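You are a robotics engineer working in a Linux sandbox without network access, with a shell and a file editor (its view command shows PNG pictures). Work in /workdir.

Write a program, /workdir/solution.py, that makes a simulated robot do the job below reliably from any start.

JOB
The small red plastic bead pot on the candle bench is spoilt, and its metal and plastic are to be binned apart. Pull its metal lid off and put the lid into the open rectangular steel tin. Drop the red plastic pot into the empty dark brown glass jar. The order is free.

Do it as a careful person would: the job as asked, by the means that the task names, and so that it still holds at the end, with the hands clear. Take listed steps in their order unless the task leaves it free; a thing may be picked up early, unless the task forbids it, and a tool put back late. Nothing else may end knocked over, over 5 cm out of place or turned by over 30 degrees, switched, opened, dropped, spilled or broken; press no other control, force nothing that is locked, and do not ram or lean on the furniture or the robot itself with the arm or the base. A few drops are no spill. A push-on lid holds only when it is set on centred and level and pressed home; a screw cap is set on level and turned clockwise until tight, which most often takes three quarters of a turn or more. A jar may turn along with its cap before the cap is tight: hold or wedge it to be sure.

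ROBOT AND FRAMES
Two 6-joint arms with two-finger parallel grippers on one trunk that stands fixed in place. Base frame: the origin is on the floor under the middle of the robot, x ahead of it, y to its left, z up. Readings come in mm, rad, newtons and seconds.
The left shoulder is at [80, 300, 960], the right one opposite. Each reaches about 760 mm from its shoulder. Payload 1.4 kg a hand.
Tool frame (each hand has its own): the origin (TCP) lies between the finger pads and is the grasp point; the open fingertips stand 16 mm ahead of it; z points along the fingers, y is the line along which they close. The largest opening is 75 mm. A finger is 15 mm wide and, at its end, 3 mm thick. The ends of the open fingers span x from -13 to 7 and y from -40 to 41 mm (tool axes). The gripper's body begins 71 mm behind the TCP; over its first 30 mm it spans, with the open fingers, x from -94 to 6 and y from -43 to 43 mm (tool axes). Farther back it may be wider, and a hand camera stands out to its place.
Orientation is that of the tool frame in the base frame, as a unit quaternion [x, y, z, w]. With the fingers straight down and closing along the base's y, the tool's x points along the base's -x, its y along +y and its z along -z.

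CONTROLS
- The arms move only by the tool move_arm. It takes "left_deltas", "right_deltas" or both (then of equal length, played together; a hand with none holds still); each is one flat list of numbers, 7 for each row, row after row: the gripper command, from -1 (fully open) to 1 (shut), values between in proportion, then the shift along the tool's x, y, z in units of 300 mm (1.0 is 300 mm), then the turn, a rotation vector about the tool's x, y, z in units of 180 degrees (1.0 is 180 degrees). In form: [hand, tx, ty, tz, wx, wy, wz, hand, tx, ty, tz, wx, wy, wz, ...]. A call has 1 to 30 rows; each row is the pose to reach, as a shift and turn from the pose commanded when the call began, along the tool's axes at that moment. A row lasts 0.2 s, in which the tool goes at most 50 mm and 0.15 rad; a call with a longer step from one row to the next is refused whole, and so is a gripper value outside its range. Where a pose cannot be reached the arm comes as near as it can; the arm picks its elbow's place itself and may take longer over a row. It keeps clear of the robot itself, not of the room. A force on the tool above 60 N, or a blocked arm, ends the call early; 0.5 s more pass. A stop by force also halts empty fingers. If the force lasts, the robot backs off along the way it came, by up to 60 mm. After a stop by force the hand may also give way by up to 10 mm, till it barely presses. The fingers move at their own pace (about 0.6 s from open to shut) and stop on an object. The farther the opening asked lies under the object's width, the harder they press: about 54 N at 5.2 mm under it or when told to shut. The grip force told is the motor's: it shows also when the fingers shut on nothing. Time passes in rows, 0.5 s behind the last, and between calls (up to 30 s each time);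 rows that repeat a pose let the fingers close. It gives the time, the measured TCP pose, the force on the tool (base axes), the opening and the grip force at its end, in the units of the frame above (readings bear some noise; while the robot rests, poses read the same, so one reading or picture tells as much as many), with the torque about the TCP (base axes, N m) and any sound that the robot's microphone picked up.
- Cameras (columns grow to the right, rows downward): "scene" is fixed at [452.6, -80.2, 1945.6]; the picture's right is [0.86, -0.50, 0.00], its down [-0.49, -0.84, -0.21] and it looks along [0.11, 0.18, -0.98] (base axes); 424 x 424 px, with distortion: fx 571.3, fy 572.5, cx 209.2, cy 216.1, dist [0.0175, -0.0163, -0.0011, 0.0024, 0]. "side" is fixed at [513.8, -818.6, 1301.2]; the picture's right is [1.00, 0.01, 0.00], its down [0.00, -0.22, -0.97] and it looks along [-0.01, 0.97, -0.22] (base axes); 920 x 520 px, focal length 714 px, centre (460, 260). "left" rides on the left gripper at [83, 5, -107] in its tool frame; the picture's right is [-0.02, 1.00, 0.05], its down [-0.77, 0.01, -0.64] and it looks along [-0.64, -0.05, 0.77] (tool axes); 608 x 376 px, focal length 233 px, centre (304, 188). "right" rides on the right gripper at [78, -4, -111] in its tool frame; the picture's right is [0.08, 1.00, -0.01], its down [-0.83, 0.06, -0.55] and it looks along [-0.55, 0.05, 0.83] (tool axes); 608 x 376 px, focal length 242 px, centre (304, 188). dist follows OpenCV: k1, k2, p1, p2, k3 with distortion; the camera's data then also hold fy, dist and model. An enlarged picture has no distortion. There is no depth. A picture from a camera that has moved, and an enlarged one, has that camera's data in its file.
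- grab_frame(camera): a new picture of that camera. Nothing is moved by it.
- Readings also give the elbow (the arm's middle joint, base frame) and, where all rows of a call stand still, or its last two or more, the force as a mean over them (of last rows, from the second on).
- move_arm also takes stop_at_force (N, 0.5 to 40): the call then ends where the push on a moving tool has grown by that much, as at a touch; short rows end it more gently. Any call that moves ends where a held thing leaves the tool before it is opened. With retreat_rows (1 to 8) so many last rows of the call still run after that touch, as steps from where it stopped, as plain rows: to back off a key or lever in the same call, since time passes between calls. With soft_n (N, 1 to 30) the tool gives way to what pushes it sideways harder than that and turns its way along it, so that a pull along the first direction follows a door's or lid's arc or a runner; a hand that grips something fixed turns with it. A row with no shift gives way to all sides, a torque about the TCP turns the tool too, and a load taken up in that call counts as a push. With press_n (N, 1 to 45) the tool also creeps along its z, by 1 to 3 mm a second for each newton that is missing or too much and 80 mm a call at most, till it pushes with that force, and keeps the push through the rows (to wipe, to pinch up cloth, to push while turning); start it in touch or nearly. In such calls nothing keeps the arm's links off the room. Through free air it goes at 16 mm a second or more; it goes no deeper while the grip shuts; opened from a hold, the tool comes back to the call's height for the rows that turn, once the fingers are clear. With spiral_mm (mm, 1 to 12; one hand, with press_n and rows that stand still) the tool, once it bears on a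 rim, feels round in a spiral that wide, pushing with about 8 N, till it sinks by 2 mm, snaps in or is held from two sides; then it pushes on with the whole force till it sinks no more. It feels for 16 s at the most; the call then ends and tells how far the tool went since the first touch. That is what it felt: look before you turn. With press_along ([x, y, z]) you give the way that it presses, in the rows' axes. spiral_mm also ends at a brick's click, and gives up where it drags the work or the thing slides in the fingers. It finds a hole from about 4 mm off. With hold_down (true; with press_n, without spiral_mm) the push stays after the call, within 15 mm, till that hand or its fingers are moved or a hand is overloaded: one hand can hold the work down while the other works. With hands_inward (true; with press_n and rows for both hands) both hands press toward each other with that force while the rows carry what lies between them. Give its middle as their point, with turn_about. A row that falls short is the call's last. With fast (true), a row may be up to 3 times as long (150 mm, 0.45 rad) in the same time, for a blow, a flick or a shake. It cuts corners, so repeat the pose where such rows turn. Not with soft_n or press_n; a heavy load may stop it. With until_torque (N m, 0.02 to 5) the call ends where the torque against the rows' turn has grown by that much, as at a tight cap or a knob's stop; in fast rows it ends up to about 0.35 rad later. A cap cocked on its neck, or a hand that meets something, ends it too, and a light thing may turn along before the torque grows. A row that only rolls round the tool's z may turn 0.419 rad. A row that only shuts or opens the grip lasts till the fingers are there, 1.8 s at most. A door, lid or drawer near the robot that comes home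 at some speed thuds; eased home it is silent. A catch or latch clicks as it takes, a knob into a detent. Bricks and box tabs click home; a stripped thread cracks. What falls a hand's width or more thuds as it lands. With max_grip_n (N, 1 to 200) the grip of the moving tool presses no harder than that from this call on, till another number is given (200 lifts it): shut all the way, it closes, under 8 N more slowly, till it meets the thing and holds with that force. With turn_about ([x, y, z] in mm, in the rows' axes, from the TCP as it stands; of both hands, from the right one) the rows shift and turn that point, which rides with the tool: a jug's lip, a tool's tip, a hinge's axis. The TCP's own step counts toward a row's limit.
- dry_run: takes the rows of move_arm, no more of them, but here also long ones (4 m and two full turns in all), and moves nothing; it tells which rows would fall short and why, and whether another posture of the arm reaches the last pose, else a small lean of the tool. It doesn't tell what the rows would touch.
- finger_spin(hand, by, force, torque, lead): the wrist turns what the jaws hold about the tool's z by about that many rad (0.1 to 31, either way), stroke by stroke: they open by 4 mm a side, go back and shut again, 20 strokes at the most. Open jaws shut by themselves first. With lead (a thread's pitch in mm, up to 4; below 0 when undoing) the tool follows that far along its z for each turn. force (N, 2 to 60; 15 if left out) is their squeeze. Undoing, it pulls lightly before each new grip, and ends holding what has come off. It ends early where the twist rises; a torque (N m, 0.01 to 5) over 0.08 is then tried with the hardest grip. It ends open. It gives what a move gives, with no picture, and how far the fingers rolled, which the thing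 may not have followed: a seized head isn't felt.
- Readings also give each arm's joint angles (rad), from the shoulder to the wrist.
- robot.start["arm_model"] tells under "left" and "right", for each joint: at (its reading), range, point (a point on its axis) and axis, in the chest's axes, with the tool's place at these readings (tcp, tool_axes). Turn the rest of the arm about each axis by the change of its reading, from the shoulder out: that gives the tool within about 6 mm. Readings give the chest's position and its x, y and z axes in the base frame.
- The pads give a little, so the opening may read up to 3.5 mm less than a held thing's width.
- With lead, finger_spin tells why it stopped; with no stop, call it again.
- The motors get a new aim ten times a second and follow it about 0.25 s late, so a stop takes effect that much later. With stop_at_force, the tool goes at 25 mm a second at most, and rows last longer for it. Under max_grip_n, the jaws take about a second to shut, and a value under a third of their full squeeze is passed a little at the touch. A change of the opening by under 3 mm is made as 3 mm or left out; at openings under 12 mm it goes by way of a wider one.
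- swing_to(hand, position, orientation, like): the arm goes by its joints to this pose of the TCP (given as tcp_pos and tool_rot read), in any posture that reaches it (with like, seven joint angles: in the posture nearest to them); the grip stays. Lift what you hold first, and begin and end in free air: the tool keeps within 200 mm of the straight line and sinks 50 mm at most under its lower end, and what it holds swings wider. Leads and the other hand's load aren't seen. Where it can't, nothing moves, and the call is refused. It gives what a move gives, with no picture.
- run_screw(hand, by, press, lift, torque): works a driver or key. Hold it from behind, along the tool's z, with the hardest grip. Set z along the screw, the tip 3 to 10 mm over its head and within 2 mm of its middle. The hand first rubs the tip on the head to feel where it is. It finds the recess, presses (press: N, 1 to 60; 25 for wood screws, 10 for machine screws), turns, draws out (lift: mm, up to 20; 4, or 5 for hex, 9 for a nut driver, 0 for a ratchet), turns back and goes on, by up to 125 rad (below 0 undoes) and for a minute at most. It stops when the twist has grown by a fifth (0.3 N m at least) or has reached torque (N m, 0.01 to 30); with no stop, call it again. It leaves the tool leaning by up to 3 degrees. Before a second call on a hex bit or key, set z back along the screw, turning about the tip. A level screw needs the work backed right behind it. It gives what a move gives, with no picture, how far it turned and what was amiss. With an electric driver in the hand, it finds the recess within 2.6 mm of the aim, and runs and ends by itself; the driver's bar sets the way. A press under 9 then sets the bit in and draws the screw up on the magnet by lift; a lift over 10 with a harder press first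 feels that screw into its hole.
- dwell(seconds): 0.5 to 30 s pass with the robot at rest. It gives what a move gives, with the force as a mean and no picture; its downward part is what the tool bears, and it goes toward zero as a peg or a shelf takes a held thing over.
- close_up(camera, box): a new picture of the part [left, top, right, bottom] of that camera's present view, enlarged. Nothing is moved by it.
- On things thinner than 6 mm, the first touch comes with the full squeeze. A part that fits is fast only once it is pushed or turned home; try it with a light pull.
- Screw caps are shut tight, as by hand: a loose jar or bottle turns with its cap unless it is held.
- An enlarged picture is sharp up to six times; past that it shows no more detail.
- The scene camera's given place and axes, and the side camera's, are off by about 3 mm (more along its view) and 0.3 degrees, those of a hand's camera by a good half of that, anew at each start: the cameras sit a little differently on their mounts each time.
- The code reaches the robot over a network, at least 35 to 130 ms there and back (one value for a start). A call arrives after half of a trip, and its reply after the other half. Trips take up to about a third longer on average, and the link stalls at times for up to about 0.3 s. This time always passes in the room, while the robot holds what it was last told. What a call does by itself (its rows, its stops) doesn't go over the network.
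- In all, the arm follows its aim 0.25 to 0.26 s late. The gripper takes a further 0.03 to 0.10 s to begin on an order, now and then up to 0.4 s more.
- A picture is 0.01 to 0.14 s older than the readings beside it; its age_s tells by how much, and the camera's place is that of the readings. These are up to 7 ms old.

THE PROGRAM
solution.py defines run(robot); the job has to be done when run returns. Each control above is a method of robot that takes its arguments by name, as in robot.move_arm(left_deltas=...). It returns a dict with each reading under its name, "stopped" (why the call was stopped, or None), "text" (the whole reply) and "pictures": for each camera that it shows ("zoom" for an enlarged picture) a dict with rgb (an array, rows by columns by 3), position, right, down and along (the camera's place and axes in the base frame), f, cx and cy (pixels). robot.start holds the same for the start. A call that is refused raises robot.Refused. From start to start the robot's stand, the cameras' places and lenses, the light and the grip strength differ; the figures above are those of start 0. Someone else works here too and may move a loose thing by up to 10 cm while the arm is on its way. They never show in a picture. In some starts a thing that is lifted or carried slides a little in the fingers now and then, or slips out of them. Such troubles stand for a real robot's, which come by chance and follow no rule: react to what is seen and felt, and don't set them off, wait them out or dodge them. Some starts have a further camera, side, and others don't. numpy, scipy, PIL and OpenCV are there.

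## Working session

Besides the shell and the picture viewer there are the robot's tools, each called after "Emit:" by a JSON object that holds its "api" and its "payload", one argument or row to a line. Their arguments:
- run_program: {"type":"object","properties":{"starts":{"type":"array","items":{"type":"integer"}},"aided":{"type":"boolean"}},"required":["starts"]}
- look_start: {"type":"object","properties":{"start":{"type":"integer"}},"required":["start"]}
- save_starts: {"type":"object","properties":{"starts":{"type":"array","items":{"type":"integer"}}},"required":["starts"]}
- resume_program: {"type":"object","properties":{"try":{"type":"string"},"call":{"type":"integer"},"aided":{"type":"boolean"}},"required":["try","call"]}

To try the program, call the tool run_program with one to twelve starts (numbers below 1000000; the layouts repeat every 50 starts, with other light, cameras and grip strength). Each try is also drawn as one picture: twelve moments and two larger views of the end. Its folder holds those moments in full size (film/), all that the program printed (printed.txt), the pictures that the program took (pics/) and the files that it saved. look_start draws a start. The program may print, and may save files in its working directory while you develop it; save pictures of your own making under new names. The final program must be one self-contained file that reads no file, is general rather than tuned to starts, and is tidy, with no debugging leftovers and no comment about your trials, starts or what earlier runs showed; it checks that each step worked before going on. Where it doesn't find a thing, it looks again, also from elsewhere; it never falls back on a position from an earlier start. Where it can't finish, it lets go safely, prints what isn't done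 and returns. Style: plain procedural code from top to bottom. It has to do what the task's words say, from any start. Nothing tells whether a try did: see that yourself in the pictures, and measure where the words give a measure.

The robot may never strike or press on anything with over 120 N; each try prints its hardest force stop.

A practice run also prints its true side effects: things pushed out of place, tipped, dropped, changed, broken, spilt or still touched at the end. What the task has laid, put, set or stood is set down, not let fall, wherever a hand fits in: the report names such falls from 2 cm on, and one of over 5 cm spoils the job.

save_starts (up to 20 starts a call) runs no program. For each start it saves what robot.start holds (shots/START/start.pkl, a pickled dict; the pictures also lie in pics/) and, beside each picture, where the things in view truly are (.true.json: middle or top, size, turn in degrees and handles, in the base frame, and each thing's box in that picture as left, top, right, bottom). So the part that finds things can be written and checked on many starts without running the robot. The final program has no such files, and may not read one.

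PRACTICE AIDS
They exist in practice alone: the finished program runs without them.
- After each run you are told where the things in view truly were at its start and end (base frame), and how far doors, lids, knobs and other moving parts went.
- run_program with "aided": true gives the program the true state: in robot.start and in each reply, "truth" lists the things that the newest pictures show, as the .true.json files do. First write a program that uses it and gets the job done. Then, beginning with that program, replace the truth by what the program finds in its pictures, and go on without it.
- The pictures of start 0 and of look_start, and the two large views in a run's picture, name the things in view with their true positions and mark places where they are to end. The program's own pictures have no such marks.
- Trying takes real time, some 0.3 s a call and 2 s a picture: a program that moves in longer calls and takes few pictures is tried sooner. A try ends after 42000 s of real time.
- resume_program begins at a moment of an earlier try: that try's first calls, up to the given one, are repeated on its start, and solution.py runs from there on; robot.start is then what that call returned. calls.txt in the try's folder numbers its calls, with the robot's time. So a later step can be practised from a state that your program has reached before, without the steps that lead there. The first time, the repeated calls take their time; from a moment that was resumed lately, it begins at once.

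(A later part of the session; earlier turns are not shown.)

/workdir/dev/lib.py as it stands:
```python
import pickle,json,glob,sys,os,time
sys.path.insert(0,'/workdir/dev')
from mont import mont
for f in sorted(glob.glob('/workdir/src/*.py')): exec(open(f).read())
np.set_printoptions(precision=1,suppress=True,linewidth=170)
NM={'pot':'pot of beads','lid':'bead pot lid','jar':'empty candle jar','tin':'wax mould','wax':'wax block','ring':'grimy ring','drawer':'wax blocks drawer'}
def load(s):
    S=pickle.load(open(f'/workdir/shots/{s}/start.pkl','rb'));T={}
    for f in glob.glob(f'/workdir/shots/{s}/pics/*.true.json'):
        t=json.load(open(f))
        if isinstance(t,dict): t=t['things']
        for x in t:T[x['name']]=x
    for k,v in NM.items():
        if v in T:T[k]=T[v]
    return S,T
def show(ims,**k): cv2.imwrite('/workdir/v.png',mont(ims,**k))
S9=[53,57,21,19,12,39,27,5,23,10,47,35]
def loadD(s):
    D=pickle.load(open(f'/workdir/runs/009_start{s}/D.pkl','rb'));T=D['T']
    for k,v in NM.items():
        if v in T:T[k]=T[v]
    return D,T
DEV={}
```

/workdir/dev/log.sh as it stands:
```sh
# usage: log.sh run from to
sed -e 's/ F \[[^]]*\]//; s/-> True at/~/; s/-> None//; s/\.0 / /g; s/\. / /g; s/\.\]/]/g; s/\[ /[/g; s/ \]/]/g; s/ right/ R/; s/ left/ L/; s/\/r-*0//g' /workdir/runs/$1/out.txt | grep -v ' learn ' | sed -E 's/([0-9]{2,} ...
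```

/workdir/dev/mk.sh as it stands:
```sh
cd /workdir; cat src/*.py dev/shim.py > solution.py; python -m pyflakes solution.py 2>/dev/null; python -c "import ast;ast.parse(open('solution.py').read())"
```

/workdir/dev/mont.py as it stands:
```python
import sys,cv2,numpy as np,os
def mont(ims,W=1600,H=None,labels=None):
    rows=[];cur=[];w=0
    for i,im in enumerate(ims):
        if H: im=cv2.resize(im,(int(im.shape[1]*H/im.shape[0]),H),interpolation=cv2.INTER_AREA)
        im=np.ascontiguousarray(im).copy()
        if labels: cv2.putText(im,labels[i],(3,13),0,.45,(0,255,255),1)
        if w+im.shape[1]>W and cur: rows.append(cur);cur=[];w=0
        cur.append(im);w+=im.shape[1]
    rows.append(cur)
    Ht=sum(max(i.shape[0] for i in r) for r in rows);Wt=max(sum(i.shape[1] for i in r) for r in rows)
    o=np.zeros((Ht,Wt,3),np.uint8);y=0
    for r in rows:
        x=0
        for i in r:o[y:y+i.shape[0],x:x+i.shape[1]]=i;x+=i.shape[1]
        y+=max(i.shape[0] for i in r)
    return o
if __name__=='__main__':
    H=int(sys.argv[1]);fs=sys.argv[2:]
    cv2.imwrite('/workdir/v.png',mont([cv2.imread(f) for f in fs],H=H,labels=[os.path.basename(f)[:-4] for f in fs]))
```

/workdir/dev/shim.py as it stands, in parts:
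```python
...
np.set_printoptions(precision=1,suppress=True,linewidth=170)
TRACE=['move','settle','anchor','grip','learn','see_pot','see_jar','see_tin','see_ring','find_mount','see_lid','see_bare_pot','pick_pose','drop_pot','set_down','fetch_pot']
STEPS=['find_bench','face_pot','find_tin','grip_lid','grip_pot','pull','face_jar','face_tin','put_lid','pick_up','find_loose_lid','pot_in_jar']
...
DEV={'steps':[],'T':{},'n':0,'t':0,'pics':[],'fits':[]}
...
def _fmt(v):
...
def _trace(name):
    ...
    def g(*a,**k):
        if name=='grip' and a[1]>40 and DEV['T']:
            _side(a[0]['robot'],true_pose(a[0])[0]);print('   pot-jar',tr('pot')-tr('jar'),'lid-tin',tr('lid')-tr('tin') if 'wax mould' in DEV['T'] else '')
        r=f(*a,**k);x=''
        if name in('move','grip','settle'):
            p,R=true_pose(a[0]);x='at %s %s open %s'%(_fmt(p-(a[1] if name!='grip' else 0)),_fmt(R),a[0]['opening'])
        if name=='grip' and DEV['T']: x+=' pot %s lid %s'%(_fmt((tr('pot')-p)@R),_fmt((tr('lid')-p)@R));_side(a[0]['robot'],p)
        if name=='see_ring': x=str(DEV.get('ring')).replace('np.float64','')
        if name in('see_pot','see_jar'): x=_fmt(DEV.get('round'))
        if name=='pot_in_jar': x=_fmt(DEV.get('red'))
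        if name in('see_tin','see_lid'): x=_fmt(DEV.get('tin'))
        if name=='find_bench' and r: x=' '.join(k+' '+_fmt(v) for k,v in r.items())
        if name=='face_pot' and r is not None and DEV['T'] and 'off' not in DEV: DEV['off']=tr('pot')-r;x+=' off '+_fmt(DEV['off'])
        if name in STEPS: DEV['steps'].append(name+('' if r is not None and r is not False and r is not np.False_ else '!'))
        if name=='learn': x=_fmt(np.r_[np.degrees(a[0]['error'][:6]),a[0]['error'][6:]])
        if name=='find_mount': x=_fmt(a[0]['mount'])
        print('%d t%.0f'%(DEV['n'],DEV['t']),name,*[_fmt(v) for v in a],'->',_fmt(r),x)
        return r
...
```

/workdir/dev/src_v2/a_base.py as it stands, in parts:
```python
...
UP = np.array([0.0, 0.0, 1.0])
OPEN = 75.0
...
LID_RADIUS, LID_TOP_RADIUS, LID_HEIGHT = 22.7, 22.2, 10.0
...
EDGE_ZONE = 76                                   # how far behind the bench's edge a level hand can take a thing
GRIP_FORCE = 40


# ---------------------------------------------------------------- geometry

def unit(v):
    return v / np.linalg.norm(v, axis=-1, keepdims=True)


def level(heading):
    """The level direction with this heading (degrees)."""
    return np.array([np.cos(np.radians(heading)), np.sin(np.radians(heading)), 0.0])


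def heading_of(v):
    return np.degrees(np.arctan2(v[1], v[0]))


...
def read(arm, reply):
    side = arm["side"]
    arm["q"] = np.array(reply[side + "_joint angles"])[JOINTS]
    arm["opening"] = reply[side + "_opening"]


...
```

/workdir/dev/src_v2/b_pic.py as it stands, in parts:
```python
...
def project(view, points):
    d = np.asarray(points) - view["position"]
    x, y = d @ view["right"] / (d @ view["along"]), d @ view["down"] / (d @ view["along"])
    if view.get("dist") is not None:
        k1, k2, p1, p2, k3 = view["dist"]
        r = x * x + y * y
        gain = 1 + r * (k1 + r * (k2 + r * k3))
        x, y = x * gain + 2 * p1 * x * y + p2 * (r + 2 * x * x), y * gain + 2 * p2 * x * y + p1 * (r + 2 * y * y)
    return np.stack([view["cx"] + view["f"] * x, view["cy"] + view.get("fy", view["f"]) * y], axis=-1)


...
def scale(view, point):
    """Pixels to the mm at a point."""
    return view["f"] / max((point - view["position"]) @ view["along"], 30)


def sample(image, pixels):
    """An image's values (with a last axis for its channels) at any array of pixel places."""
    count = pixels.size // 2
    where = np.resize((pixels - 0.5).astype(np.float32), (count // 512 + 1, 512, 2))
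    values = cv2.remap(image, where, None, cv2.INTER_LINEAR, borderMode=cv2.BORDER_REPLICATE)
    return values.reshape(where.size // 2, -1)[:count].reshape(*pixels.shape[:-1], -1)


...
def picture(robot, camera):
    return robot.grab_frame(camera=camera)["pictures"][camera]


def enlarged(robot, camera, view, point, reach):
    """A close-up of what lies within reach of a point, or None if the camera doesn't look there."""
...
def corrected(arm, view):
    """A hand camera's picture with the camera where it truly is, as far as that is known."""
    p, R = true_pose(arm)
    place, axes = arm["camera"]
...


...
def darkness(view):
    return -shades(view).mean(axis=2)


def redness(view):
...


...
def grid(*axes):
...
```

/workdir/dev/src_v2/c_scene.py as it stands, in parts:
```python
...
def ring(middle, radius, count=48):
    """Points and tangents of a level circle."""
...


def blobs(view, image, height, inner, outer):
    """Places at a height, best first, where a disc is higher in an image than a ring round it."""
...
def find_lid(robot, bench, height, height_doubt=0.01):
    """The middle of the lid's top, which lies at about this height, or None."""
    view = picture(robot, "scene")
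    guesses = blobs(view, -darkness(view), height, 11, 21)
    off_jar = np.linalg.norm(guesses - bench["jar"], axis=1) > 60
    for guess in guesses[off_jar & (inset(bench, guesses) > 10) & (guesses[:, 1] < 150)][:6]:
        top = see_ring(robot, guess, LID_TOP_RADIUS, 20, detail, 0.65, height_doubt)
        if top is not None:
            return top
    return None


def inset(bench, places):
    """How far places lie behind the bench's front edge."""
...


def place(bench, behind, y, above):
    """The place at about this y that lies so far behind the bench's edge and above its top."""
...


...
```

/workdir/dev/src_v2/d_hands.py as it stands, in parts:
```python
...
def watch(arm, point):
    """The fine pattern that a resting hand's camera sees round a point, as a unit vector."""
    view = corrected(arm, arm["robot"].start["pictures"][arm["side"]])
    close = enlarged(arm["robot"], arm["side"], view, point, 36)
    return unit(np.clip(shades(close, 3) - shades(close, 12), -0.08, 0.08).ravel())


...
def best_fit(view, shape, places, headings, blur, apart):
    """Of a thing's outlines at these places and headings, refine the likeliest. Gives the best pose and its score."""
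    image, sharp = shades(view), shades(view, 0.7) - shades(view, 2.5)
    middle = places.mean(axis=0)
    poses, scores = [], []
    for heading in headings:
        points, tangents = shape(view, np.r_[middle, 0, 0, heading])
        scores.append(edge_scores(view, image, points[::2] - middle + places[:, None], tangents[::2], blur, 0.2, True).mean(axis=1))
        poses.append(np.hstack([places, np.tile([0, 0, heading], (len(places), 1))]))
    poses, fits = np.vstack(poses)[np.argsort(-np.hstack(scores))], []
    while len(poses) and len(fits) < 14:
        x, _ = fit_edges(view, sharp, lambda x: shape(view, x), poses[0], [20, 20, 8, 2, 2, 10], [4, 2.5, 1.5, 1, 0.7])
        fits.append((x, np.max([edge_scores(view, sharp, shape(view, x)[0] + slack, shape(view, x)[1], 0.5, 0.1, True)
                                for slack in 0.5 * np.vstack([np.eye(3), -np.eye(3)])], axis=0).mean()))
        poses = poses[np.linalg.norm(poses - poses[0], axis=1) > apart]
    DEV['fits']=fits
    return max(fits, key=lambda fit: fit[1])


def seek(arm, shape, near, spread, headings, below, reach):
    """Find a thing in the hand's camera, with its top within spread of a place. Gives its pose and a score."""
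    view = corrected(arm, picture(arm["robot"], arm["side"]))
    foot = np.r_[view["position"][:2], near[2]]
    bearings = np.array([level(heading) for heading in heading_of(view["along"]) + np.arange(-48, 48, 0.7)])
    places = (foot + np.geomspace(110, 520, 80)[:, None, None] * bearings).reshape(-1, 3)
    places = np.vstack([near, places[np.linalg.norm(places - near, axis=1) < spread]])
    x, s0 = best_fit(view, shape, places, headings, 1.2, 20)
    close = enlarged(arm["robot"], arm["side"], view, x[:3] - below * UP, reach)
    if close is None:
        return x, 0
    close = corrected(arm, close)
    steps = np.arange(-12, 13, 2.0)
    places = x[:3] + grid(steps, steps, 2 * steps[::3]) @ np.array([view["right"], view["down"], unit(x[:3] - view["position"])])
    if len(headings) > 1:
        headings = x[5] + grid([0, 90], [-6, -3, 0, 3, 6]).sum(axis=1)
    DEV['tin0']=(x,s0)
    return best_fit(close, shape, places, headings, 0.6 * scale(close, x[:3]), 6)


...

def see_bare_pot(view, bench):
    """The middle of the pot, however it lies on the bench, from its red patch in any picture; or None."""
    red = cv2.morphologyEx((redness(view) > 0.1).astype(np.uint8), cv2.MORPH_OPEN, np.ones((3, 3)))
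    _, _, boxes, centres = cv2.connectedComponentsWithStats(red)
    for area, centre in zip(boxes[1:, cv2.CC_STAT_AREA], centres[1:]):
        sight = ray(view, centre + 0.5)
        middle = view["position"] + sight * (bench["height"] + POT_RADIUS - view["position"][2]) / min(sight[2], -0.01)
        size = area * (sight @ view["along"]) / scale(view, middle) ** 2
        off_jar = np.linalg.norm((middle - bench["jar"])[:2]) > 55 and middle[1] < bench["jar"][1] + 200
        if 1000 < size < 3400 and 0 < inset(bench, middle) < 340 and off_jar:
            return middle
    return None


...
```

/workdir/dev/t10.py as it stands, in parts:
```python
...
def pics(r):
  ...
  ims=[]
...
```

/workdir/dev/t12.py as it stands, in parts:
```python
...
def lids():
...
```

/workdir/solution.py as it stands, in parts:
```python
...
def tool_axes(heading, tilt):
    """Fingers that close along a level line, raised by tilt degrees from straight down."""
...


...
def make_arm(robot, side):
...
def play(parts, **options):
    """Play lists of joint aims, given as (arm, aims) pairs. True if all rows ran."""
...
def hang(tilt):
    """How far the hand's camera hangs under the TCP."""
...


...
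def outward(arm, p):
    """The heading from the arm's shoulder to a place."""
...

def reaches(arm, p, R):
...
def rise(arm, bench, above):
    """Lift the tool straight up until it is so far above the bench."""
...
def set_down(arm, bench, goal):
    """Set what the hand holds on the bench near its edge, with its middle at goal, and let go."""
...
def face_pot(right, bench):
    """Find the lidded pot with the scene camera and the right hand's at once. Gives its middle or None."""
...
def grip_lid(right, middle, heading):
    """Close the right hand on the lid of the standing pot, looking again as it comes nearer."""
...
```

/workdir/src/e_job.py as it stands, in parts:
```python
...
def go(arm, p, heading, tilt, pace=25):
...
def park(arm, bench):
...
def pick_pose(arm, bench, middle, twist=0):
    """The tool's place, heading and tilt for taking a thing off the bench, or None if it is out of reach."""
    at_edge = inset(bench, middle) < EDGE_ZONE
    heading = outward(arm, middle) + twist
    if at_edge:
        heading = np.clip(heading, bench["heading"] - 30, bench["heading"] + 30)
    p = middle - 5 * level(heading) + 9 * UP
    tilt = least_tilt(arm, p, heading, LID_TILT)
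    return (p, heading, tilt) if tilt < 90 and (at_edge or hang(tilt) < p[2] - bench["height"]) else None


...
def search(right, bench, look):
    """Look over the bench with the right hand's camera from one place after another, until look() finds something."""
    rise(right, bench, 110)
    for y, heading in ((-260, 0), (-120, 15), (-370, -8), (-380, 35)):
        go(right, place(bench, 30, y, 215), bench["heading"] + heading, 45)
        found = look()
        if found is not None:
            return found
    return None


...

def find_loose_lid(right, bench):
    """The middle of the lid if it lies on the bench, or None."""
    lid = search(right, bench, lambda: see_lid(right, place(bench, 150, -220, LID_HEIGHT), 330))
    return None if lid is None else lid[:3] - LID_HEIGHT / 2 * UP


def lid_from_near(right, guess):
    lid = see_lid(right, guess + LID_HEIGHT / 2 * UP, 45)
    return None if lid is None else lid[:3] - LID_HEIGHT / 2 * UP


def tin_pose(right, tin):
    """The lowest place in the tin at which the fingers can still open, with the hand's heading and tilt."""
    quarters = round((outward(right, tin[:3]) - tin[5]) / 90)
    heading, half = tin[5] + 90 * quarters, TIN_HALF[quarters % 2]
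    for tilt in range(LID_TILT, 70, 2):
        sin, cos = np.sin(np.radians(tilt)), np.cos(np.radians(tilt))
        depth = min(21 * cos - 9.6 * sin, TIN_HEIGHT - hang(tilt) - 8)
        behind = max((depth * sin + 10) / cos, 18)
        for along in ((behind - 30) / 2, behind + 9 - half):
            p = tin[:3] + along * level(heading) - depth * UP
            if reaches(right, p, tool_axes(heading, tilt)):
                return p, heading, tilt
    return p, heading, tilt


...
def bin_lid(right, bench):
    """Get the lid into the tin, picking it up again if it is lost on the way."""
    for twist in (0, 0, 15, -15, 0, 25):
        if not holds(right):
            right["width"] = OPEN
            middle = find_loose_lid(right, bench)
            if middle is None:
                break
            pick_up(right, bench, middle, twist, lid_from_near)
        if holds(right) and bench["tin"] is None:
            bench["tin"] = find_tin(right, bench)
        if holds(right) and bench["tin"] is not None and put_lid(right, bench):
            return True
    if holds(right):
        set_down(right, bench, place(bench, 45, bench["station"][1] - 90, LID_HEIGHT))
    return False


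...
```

View /workdir/v.png

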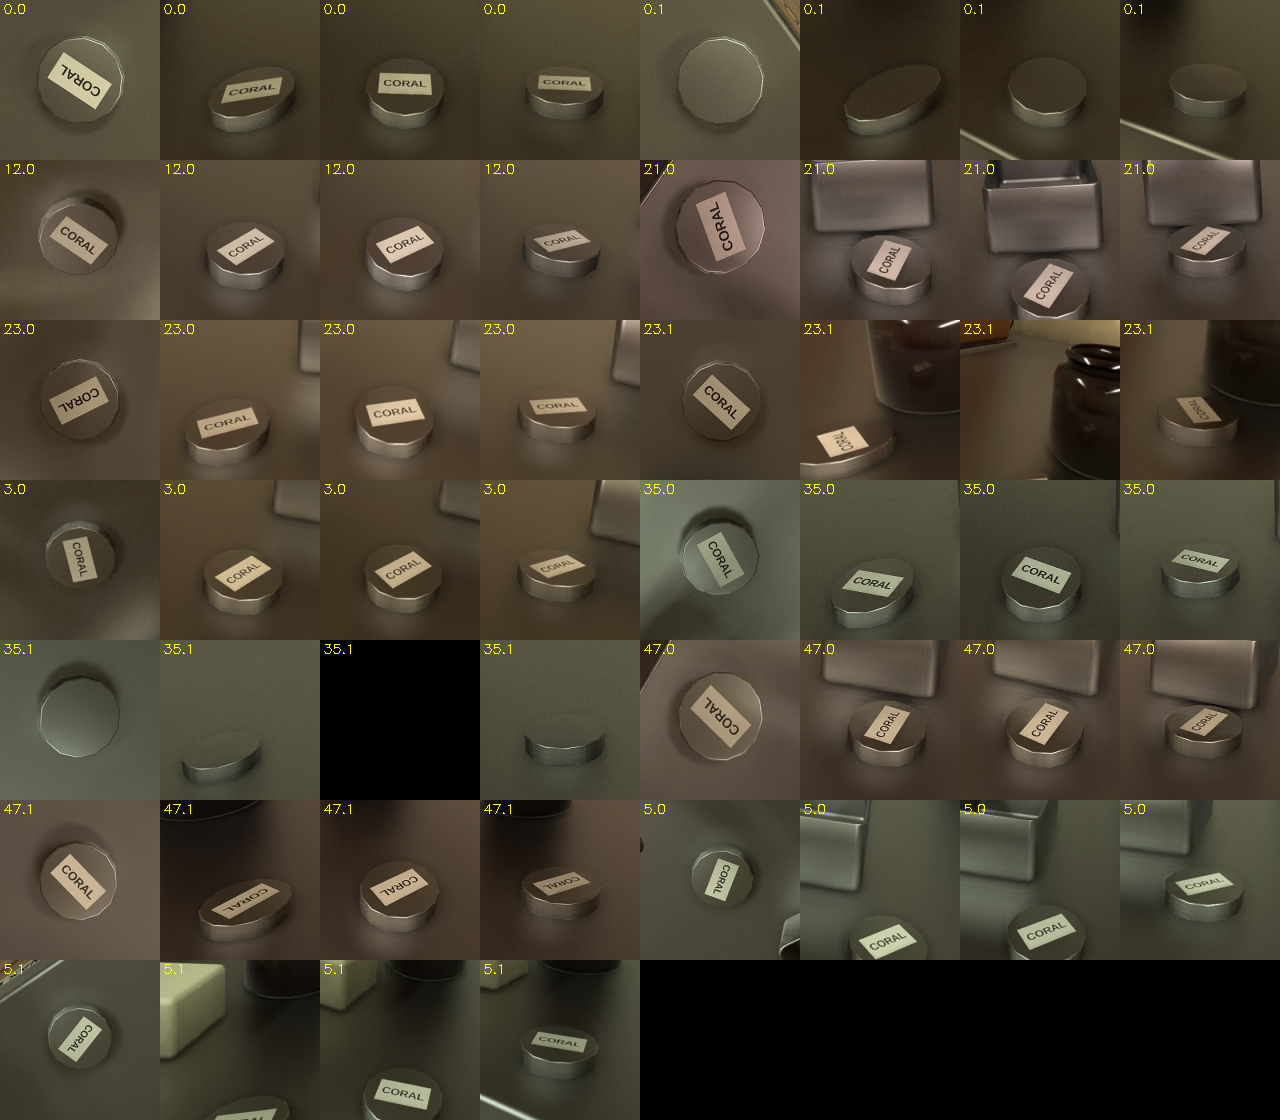

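```bash
cd /workdir && python - <<'E'
s=open('src/d_hands.py').read()
a=s.index('def seek(');b=s.index('def see_bare_pot')
s=s[:a]+'''def close_fit(arm, view, shape, top, below, headings):
    """Fit a thing whose top was roughly seen there in a close-up of the hand's camera. Gives its pose and a score."""
    close = enlarged(arm["robot"], arm["side"], view, top - below * UP, 62)
    if close is None:
        return None, 0
    close = corrected(arm, close)
    steps = np.arange(-12, 13, 2.0)
    places = top + grid(steps, steps, 2 * steps[::3]) @ np.array([view["right"], view["down"], unit(top - view["position"])])
    return best_fit(close, shape, places, headings, 0.6 * scale(close, top), 6)


def see_tin(arm, near, spread):
    """Find the tin in the hand's camera, with its rim within spread of a place. Gives its pose or None."""
    view = corrected(arm, picture(arm["robot"], arm["side"]))
    foot = np.r_[view["position"][:2], near[2]]
    bearings = np.array([level(heading) for heading in heading_of(view["along"]) + np.arange(-48, 48, 0.7)])
    places = (foot + np.geomspace(110, 520, 80)[:, None, None] * bearings).reshape(-1, 3)
    places = np.vstack([near, places[np.linalg.norm(places - near, axis=1) < spread]])
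    x, _ = best_fit(view, tin_shape, places, range(-90, 90, 8), 1.2, 20)
    x, score = close_fit(arm, view, tin_shape, x[:3], 18, x[5] + grid([0, 90], [-6, -3, 0, 3, 6]).sum(axis=1))
    return x if score > 0.72 else None


def lid_shape(view, x):
    """The near edges of the lid lying flat, whose pose begins with the middle of its top."""
    out = np.array([level(heading_of(view["position"] - x[:3]) + turn) for turn in np.linspace(-100, 100, 40)])
    foot = out[4:-4:2]
    points = x[:3] + np.vstack([LID_TOP_RADIUS * out, LID_RADIUS * foot - LID_HEIGHT * UP])
    return points, np.cross(UP, np.vstack([out, foot]))


def see_lid(arm, near, spread):
    """Find the loose lid in the hand's camera by its pale label and its edges. Gives its middle or None."""
    view = corrected(arm, picture(arm["robot"], arm["side"]))
    labels = blobs(view, -darkness(view), near[2] + LID_HEIGHT / 2, 11, 21)
    for label in labels[np.linalg.norm(labels - near, axis=1) < spread][:3]:
        x, score = close_fit(arm, view, lid_shape, label, 0, [0])
        if score > 0.72:
            return x[:3] - LID_HEIGHT / 2 * UP
    return None


'''+s[b:]
s=s.replace("    DEV['fits']=fits\n","")
open('src/d_hands.py','w').write(s)
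s=open('src/b_pic.py').read()
s=s.replace('''    x, y = d @ view["right"] / (d @ view["along"]), d @ view["down"] / (d @ view["along"])
''','''    depth = np.maximum(d @ view["along"], 1)
    x, y = d @ view["right"] / depth, d @ view["down"] / depth
''')
open('src/b_pic.py','w').write(s)
E
cat > dev/t13.py <<'E'
exec(open('dev/t12.py').read().split("if __name__")[0])
ims=[];lab=[]
for n,d in lids():
    o=n+': '
    for v,z in d['hand'][:3]:
        L=blobs(v,-darkness(v),d['top'][2],11,21)
        L=L[np.linalg.norm(L-place(d['bench'],150,-220,10),axis=1)<330]
        e=np.linalg.norm(L-d['top'],axis=1);k=np.nonzero(e<45)[0]
        if not len(k) or z is None: o+='  --  |';continue
        top=L[k[0]];steps = np.arange(-12, 13, 2.0)
        places = top + grid(steps, steps, 2 * steps[::3]) @ np.array([v["right"], v["down"], unit(top - v["position"])])
        x,sc=best_fit(z,lid_shape,places,[0],0.6*scale(z,top),6)
        o+=' r%d %.2f %s |'%(k[0],sc,(x[:3]-d['top']).round().astype(int))
        im=np.ascontiguousarray(z['rgb'][...,::-1])
        for u in project(z,lid_shape(z,x)[0]): cv2.circle(im,(int(u[0]),int(u[1])),1,(0,255,0),-1)
        ims.append(im[::-1,::-1][90:330,184:424]);lab.append(n+' %.2f'%sc)
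    print(o)
show(ims,H=128,W=1290,labels=lab)
E
time python dev/t13.py
```

```text
0.0:  r0 0.85 [ 3 -5 -8] | r0 0.88 [ 0 -3 -1] | r0 0.81 [ 2 -2 -2] |
0.1:  r0 0.52 [ -6 -15  -7] | r2 0.56 [-5 -7 -3] | r5 0.78 [ 2 -4  0] |
0.2:  r0 0.50 [ -4  -9 -10] | r0 0.48 [-8 -5 -2] | r7 0.74 [ 2 -2 -1] |
12.0:  r2 0.87 [-3 -4  0] | r0 0.85 [ 0 -3  0] | r0 0.85 [ 5 -1 -3] |
21.0:  r2 0.76 [-4 -5  1] | r1 0.78 [-2 -5 -1] | r0 0.71 [ 0 -3  1] |
23.0:  r0 0.76 [-10   2  -7] | r0 0.77 [-8 -1 -1] | r0 0.76 [-3  0 -2] |
23.1:  r0 0.80 [-27  -3 -10] | r0 0.19 [10 -6  2] | r0 0.74 [-3 -1 -4] |
3.0:  r2 0.88 [-8 -3 -1] | r1 0.83 [-4 -3 -1] | r0 0.76 [ 1  1 -5] |
35.0:  r0 0.87 [-10   1  -7] | r0 0.83 [-3 -2 -7] | r0 0.83 [ 5  2 -4] |
35.1:   --  |  --  |  --  |
47.0:  r0 0.84 [-2 -5 -1] | r0 0.86 [ 3 -3 -4] | r0 0.84 [ 1 -2  0] |
47.1:  r0 0.88 [ -1  -4 -13] | r0 0.93 [ 2  0 -6] | r0 0.89 [ 0 -2 -2] |
47.2:  r0 0.84 [-4 -5 -1] | r0 0.86 [-1 -4  0] | r0 0.79 [ 0 -3 -2] |
5.0:  r1 0.73 [-2 -4  1] | r1 0.88 [-2 -4 -1] | r0 0.81 [ 0 -3 -1] |
5.1:  r2 0.44 [-6 -6 -4] | r0 0.92 [ 0 -2 -1] | r0 0.80 [ 3  1 -3] |
5.2:  r1 0.80 [ 1 -4 -7] | r1 0.84 [-2 -1 -2] | r0 0.80 [ 0  0 -2] |
real	0m22.897s
user	0m22.777s
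sys	0m0.268s
```

```bash
cd /workdir && cat > dev/t14.py <<'E'
exec(open('dev/t10.py').read().split("if __name__")[0])
for r in sorted(glob.glob('runs/016_start*')+glob.glob('runs/017_start*')):
    P=pics(r);o=[]
    for a,b in zip(P,P[1:]):
        if a[1]=='right' and b[1]=='right' and a[2] in('seek','see_round') and b[0]==a[0]+1 and b[3]['f']>a[3]['f']*1.1:
            v,z=a[3],b[3];h=a[4]['empty candle jar']['centre'][2]-38.5
            for top in blobs(v,-darkness(v),h+10,11,21)[:8]:
                if np.abs(project(z,top)-[304,188]).max()>130: continue
                steps = np.arange(-12, 13, 2.0)
                places = top + grid(steps, steps, 2 * steps[::3]) @ np.array([v["right"], v["down"], unit(top - v["position"])])
                x,sc=best_fit(z,lid_shape,places,[0],0.6*scale(z,top),6);o.append('%s%.2f'%(a[2][3],sc))
    print(r[5:],*o)
E
time python dev/t14.py
```

```text
016_start11 _0.58 k0.42 _0.50 _0.61 _0.56 _0.65 _0.80 _0.55 _0.62 _0.74 _0.39 k0.46 k0.34 k0.43 k0.33
016_start14 _0.60 _0.27 k0.71 k0.50 k0.68 k0.55 k0.38 k0.61 k0.54 k0.82
016_start16 _0.64 k0.34 _0.62 _0.64 _0.62 _0.67 _0.65 _0.66 k0.44 k0.45 k0.47 k0.41 k0.45 k0.21 k0.24 k0.39 k0.42 k0.36
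016_start27 _0.68 _0.61 _0.54 _0.67 _0.59 k0.47 k0.40 k0.42 k0.41 k0.20
017_start0 _0.58 k0.41 _0.63 _0.62 _0.24 _0.24
017_start12 k0.38 _0.53 _0.60 _0.62 _0.64 _0.56 _0.42 _0.69
017_start21 k0.70 k0.47 k0.37 k0.57 _0.52 _0.59 _0.81
017_start23 _0.55 _0.56 _0.85 _0.55 _0.53 _0.10 _0.09 _0.10
017_start3 _0.52 k0.29 _0.62 _0.61 _0.87 _0.64 _0.38 _0.20
017_start35 _0.62 _0.59 _0.53 _0.65 _0.59 _0.45 _0.59 _0.66 _0.65
017_start47 _0.57 _0.57 _0.84
017_start5 k0.31 _0.53 _0.89 _0.61 _0.61 _0.58 _0.45 _0.71
real	1m0.692s
user	1m0.495s
sys	0m0.272s
```

```bash
cd /workdir && cat >> dev/lib.py <<'E'
def pale(v,x):
    a,b=(np.median(sample(darkness(v),project(v,ring(x[:3],r)[0]))) for r in(6,30));return b-a
E
sed -i "s/o.append('%s%.2f'%(a\[2\]\[3\],sc))/o+=['%s%.2f:%.2f:%d'%(a[2][3],sc,pale(v,x),a[0])]*int(sc>.6)/" dev/t14.py; sed -i "s/o+=' r%d %.2f %s |'%(k\[0\],sc,.*/o+=' %.2f %.2f|'%(sc,pale(v,x))/" dev/t13.py; (python dev/t13.py > /tmp/a &  python dev/t14.py; wait; cat /tmp/a)
```

```text
016_start11 _0.61:0.64:30 _0.65:0.70:33 _0.80:0.89:33 _0.62:0.50:38 _0.74:0.20:68
016_start14 _0.60:0.74:31 k0.71:0.06:112 k0.68:-0.05:115 k0.61:0.03:118 k0.82:0.89:121
016_start16 _0.64:0.57:17 _0.62:0.64:38 _0.64:0.57:38 _0.62:0.65:41 _0.67:0.56:41 _0.65:0.53:47 _0.66:0.47:47
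016_start27 _0.68:-0.58:15 _0.61:0.62:38 _0.67:0.46:41
017_start0 _0.63:0.69:27 _0.62:0.60:30
017_start12 _0.62:0.73:32 _0.64:0.78:32 _0.69:0.55:35
017_start21 k0.70:-0.12:21 _0.81:0.58:42
017_start23 _0.85:0.79:27
017_start3 _0.62:0.73:27 _0.61:0.78:30 _0.87:0.86:30 _0.64:0.52:34
017_start35 _0.62:0.36:17 _0.65:0.03:30 _0.66:0.32:43 _0.65:-0.03:73
017_start47 _0.84:0.66:34
017_start5 _0.89:0.72:27 _0.61:0.70:31 _0.61:0.71:31 _0.71:0.49:34
0.0:  0.85 0.72| 0.88 0.92| 0.81 0.61|
0.1:  0.52 0.09| 0.56 0.09| 0.78 0.10|
0.2:  0.50 0.05| 0.48 0.05| 0.74 -0.02|
12.0:  0.87 0.81| 0.85 0.90| 0.85 0.65|
21.0:  0.76 0.87| 0.78 0.87| 0.71 0.74|
23.0:  0.76 0.59| 0.77 0.82| 0.76 0.56|
23.1:  0.80 0.97| 0.19 -0.14| 0.74 0.54|
3.0:  0.88 0.83| 0.83 0.89| 0.76 0.71|
35.0:  0.87 0.69| 0.83 0.88| 0.83 0.64|
35.1:   --  |  --  |  --  |
47.0:  0.84 0.89| 0.86 0.92| 0.84 0.76|
47.1:  0.88 0.82| 0.93 0.99| 0.89 0.69|
47.2:  0.84 0.90| 0.86 0.89| 0.79 0.74|
5.0:  0.73 0.87| 0.88 0.86| 0.81 0.77|
5.1:  0.44 0.80| 0.92 1.06| 0.80 0.75|
5.2:  0.80 0.76| 0.84 0.88| 0.80 0.61|
```

```bash
cd /workdir && sh dev/log.sh 017_start21 86 110 | grep -v see_ring | cut -c1-150
```

```text
86 t82 pot_in_jar  {} -> True 0.18
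87 t85 move R [527 -314 992] h9/t51 25 ~ [-0.1 0.2 -3.6] h9/t50 open 44.9
   pot-jar [-6  -7 -10] lid-tin [-93  -2  64]
90 t86 grip R 75.00  at [527 -314 988] h9/t50 open 75 pot [-80 253 202] lid [62 0.2 66]
91 t87 move R [527 -314 1007] h9/t50 12 ~ [-0.7 -0.1 -3.9] h9/t50 open 75.0
92 t89 move R [387 -325 1012] h-0/t35 25 ~ [2 -0.6 0.8] h0/t36 open 75.0
LID 0 lost [527 -314  988] top [537 -312   902] found [697 -23 902] h 892.9122234005217
98 t91 move R [372 -253 1107] h-4/t40 25 ~ [-1.5 -0.9 0] h-4/t40 open 75.0
101 t93 move R [478 -310 1032] h-1/t35 25 ~ [-0.8 2.1 1.6] h-2/t35 open 75.0
104 t95 move R [438 -309 995] h-1/t40 25 ~ [2.7 -0.2 2.1] h-1/t40 open 75.0
106 t95 pick_pose R {} [537 -312 895] 0 -> ([532 -311 904], -1.42, 35) 
107 t97 move R [532 -311 989] h-1/t35 25 ~ [-1.7 -0.4 -0.2] h-2/t35 open 75.0
108 t98 move R [532 -311 944] h-1/t35 12 ~ [0.3 0.1 -0.4] h-2/t35 open 75.0
109 t100 move R [532 -311 922] h-1/t35 8 ~ [0.4 -0.2 -0.5] h-1/t35 open 75.0
110 t101 move R [532 -311 904] h-1/t35 5 ~ [0 -0.1 3.9] h-2/t35 open 74.8
```

```bash
cd /workdir && python - <<'E'
s=open('src/d_hands.py').read()
s=s.replace('''        if score > 0.72:
            return x[:3] - LID_HEIGHT / 2 * UP
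''','''        if score > 0.62:
            inside, around = (np.median(sample(darkness(view), project(view, ring(x[:3], r)[0]))) for r in (6, 30))
            if around - inside > 0.3:
                return x[:3] - LID_HEIGHT / 2 * UP
''')
s=s.replace('''    close = enlarged(arm["robot"], arm["side"], view, point, 36)
''','''    close = enlarged(arm["robot"], arm["side"], view, point, 36) or picture(arm["robot"], arm["side"])
''')
open('src/d_hands.py','w').write(s)

s=open('src/c_scene.py').read()
s=s.replace('''    off_jar = np.linalg.norm(guesses - bench["jar"], axis=1) > 60
    for guess in guesses[off_jar & (inset(bench, guesses) > 10) & (guesses[:, 1] < 150)][:6]:
''','''    off_jar = np.linalg.norm((guesses - bench["jar"])[:, :2], axis=1) > 55
    grey = sample(redness(view), project(view, guesses))[:, 0] < 0.12
    for guess in guesses[off_jar & grey & (inset(bench, guesses) > 5) & (guesses[:, 1] < 150)][:6]:
''')
open('src/c_scene.py','w').write(s)

s=open('src/e_job.py').read()
s=s.replace('''    for y, heading in ((-260, 0), (-120, 15), (-370, -8), (-380, 35)):
        go(right, place(bench, 30, y, 215), bench["heading"] + heading, 45)
''','''    for behind, y, above, heading in LOOKOUTS:
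        go(right, place(bench, behind, y, above), bench["heading"] + heading, 42)
''')
s=s.replace("p = middle - 5 * level(heading) + 9 * UP","p = middle - 5 * level(heading) + 8 * UP")
a=s.index('def find_loose_lid');b=s.index('def tin_pose')
s=s[:a]+'''def find_loose_lid(right, bench):
    """The middle of the lid if it lies on the bench, or None."""
    right["width"] = OPEN
    park(right, bench)
    top = find_lid(right["robot"], bench, bench["height"] + LID_HEIGHT)
    if top is not None:
        return top - LID_HEIGHT / 2 * UP
    return search(right, bench, lambda: see_lid(right, place(bench, 130, -220, LID_HEIGHT / 2), 300))


def lid_from_near(right, guess):
    middle = see_lid(right, guess, 110)
    return guess if middle is None else middle


'''+s[b:]
s=s.replace('''            right["width"] = OPEN
            middle = find_loose_lid(right, bench)
            if middle is None:
                break
''','''            middle = find_loose_lid(right, bench)
            if middle is None:
                break
            if bench["tin"] is not None and np.linalg.norm((middle - bench["tin"][:3])[:2]) < 40:
                return True
''')
open('src/e_job.py','w').write(s)
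s=open('src/a_base.py').read()
s=s.replace('''GRIP_FORCE = 40
''','''GRIP_FORCE = 40
LOOKOUTS = [(0, -260, 215, 0), (-60, -260, 150, 0), (20, -120, 215, 15),   # see place(), then the heading
            (0, -390, 215, -8), (20, -380, 215, 35)]
''')
open('src/a_base.py','w').write(s)

s=open('dev/shim.py').read()
s=s.replace("        if name in('see_tin','see_lid'): x=_fmt(DEV.get('tin'))\n","")
s=s.replace("'see_tin','see_ring'","'close_fit','see_ring'")
open('dev/shim.py','w').write(s)
E
python - <<'E'
import os;os.chdir('/workdir')
exec(open('dev/lib.py').read())
print(sample(np.zeros((9,9),np.float32),np.zeros((0,2))).shape)
E
```

```text
Traceback (most recent call last):
  File "<stdin>", line 3, in <module>
  File "<string>", line 30, in sample
ValueError: cannot reshape array of size 0 into shape (0,newaxis)
```

```bash
cd /workdir && python - <<'E'
s=open('src/b_pic.py').read()
s=s.replace('''    values = cv2.remap(image, where, None, cv2.INTER_LINEAR, borderMode=cv2.BORDER_REPLICATE)
    return values.reshape(where.size // 2, -1)[:count].reshape(*pixels.shape[:-1], -1)
''','''    values = cv2.remap(image, where, None, cv2.INTER_LINEAR, borderMode=cv2.BORDER_REPLICATE).reshape(where.size // 2, -1)
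    return values[:count].reshape(*pixels.shape[:-1], values.shape[1])
''')
open('src/b_pic.py','w').write(s)
E
cat > dev/inject.py <<'E'
# ---- dev only: emulated mishaps
def _after(name,n,act):
    f=globals()[name];c=[0]
    def g(*a,**k):
        r=f(*a,**k);c[0]+=1
        if c[0]==n: print('INJECT after',name);act(*a)
        return r
    globals()[name]=g
def _lose(arm,*a): arm['width']=62;play([(arm,[arm['aim']]*2)]);arm['width']=0;play([(arm,[arm['aim']]*2)])
def _shift(behind,dy):
    def act(right,bench):
        m=face_pot(right,bench);grip_lid(right,m,outward(right,m)+10);rise(right,bench,115)
        set_down(right,bench,place(bench,behind,m[1]+dy,45))
    return act
_run0=run
def run(robot):
    k=SCEN.get(round(robot.start['pictures']['scene']['f'],1),'');print('SCEN',k)
    for c in k:
        if c=='A': _after('face_tin',1,_lose)
        if c=='a': _after('face_jar',1,lambda l,r,b:_lose(r))
        if c=='B': _after('face_jar',1,_lose)
        if c=='D': _after('find_tin',1,_shift(145,0))
        if c=='E': _after('find_tin',1,_shift(50,-95))
        if c=='F': _after('find_tin',1,_shift(110,75))
    _run0(robot)
E
cat > dev/mki.py <<'E'
import sys,pickle,glob
S={round(pickle.load(open('shots/%s/start.pkl'%a.split(':')[0],'rb'))['pictures']['scene']['f'],1):a.split(':')[1] for a in sys.argv[1:]}
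assert len(S)==len(sys.argv)-1
open('solution.py','w').write(''.join(open(f).read() for f in sorted(glob.glob('src/*.py')))+'SCEN=%r\n'%S+open('dev/inject.py').read()+open('dev/shim.py').read())
E
python dev/mki.py 1:A 2:B 4:aB 6:D 7:E 8:F; python - <<'E'
import os;os.chdir('/workdir')
exec(open('dev/lib.py').read())
S,T=load(0)
class Rb: start=S
L=make_arm(Rb,'left')
for t in (35,45,55,62,68,75,82,90):
  for z in (915,900+max(hang(t)+58,122)):
    d=max([d for d in range(400,900,5) if reaches(L,np.array([80,300,0])+d*level(-20)+z*UP,tool_axes(-20,t))] or [0]);print(t,round(z),d,end=' | ')
  print()
E
```

```text
35 915 580 | 35 1022 525 | 
45 915 625 | 45 1022 575 | 
55 915 665 | 55 1022 625 | 
62 915 690 | 62 1022 655 | 
68 915 710 | 68 1023 680 | 
75 915 725 | 75 1038 695 | 
82 915 740 | 82 1053 715 | 
90 915 750 | 90 1068 725 | Traceback (most recent call last):
  File "/workdir/dev/mki.py", line 3, in <module>
    assert len(S)==len(sys.argv)-1
           ^^^^^^^^^^^^^^^^^^^^^^^
AssertionError
```

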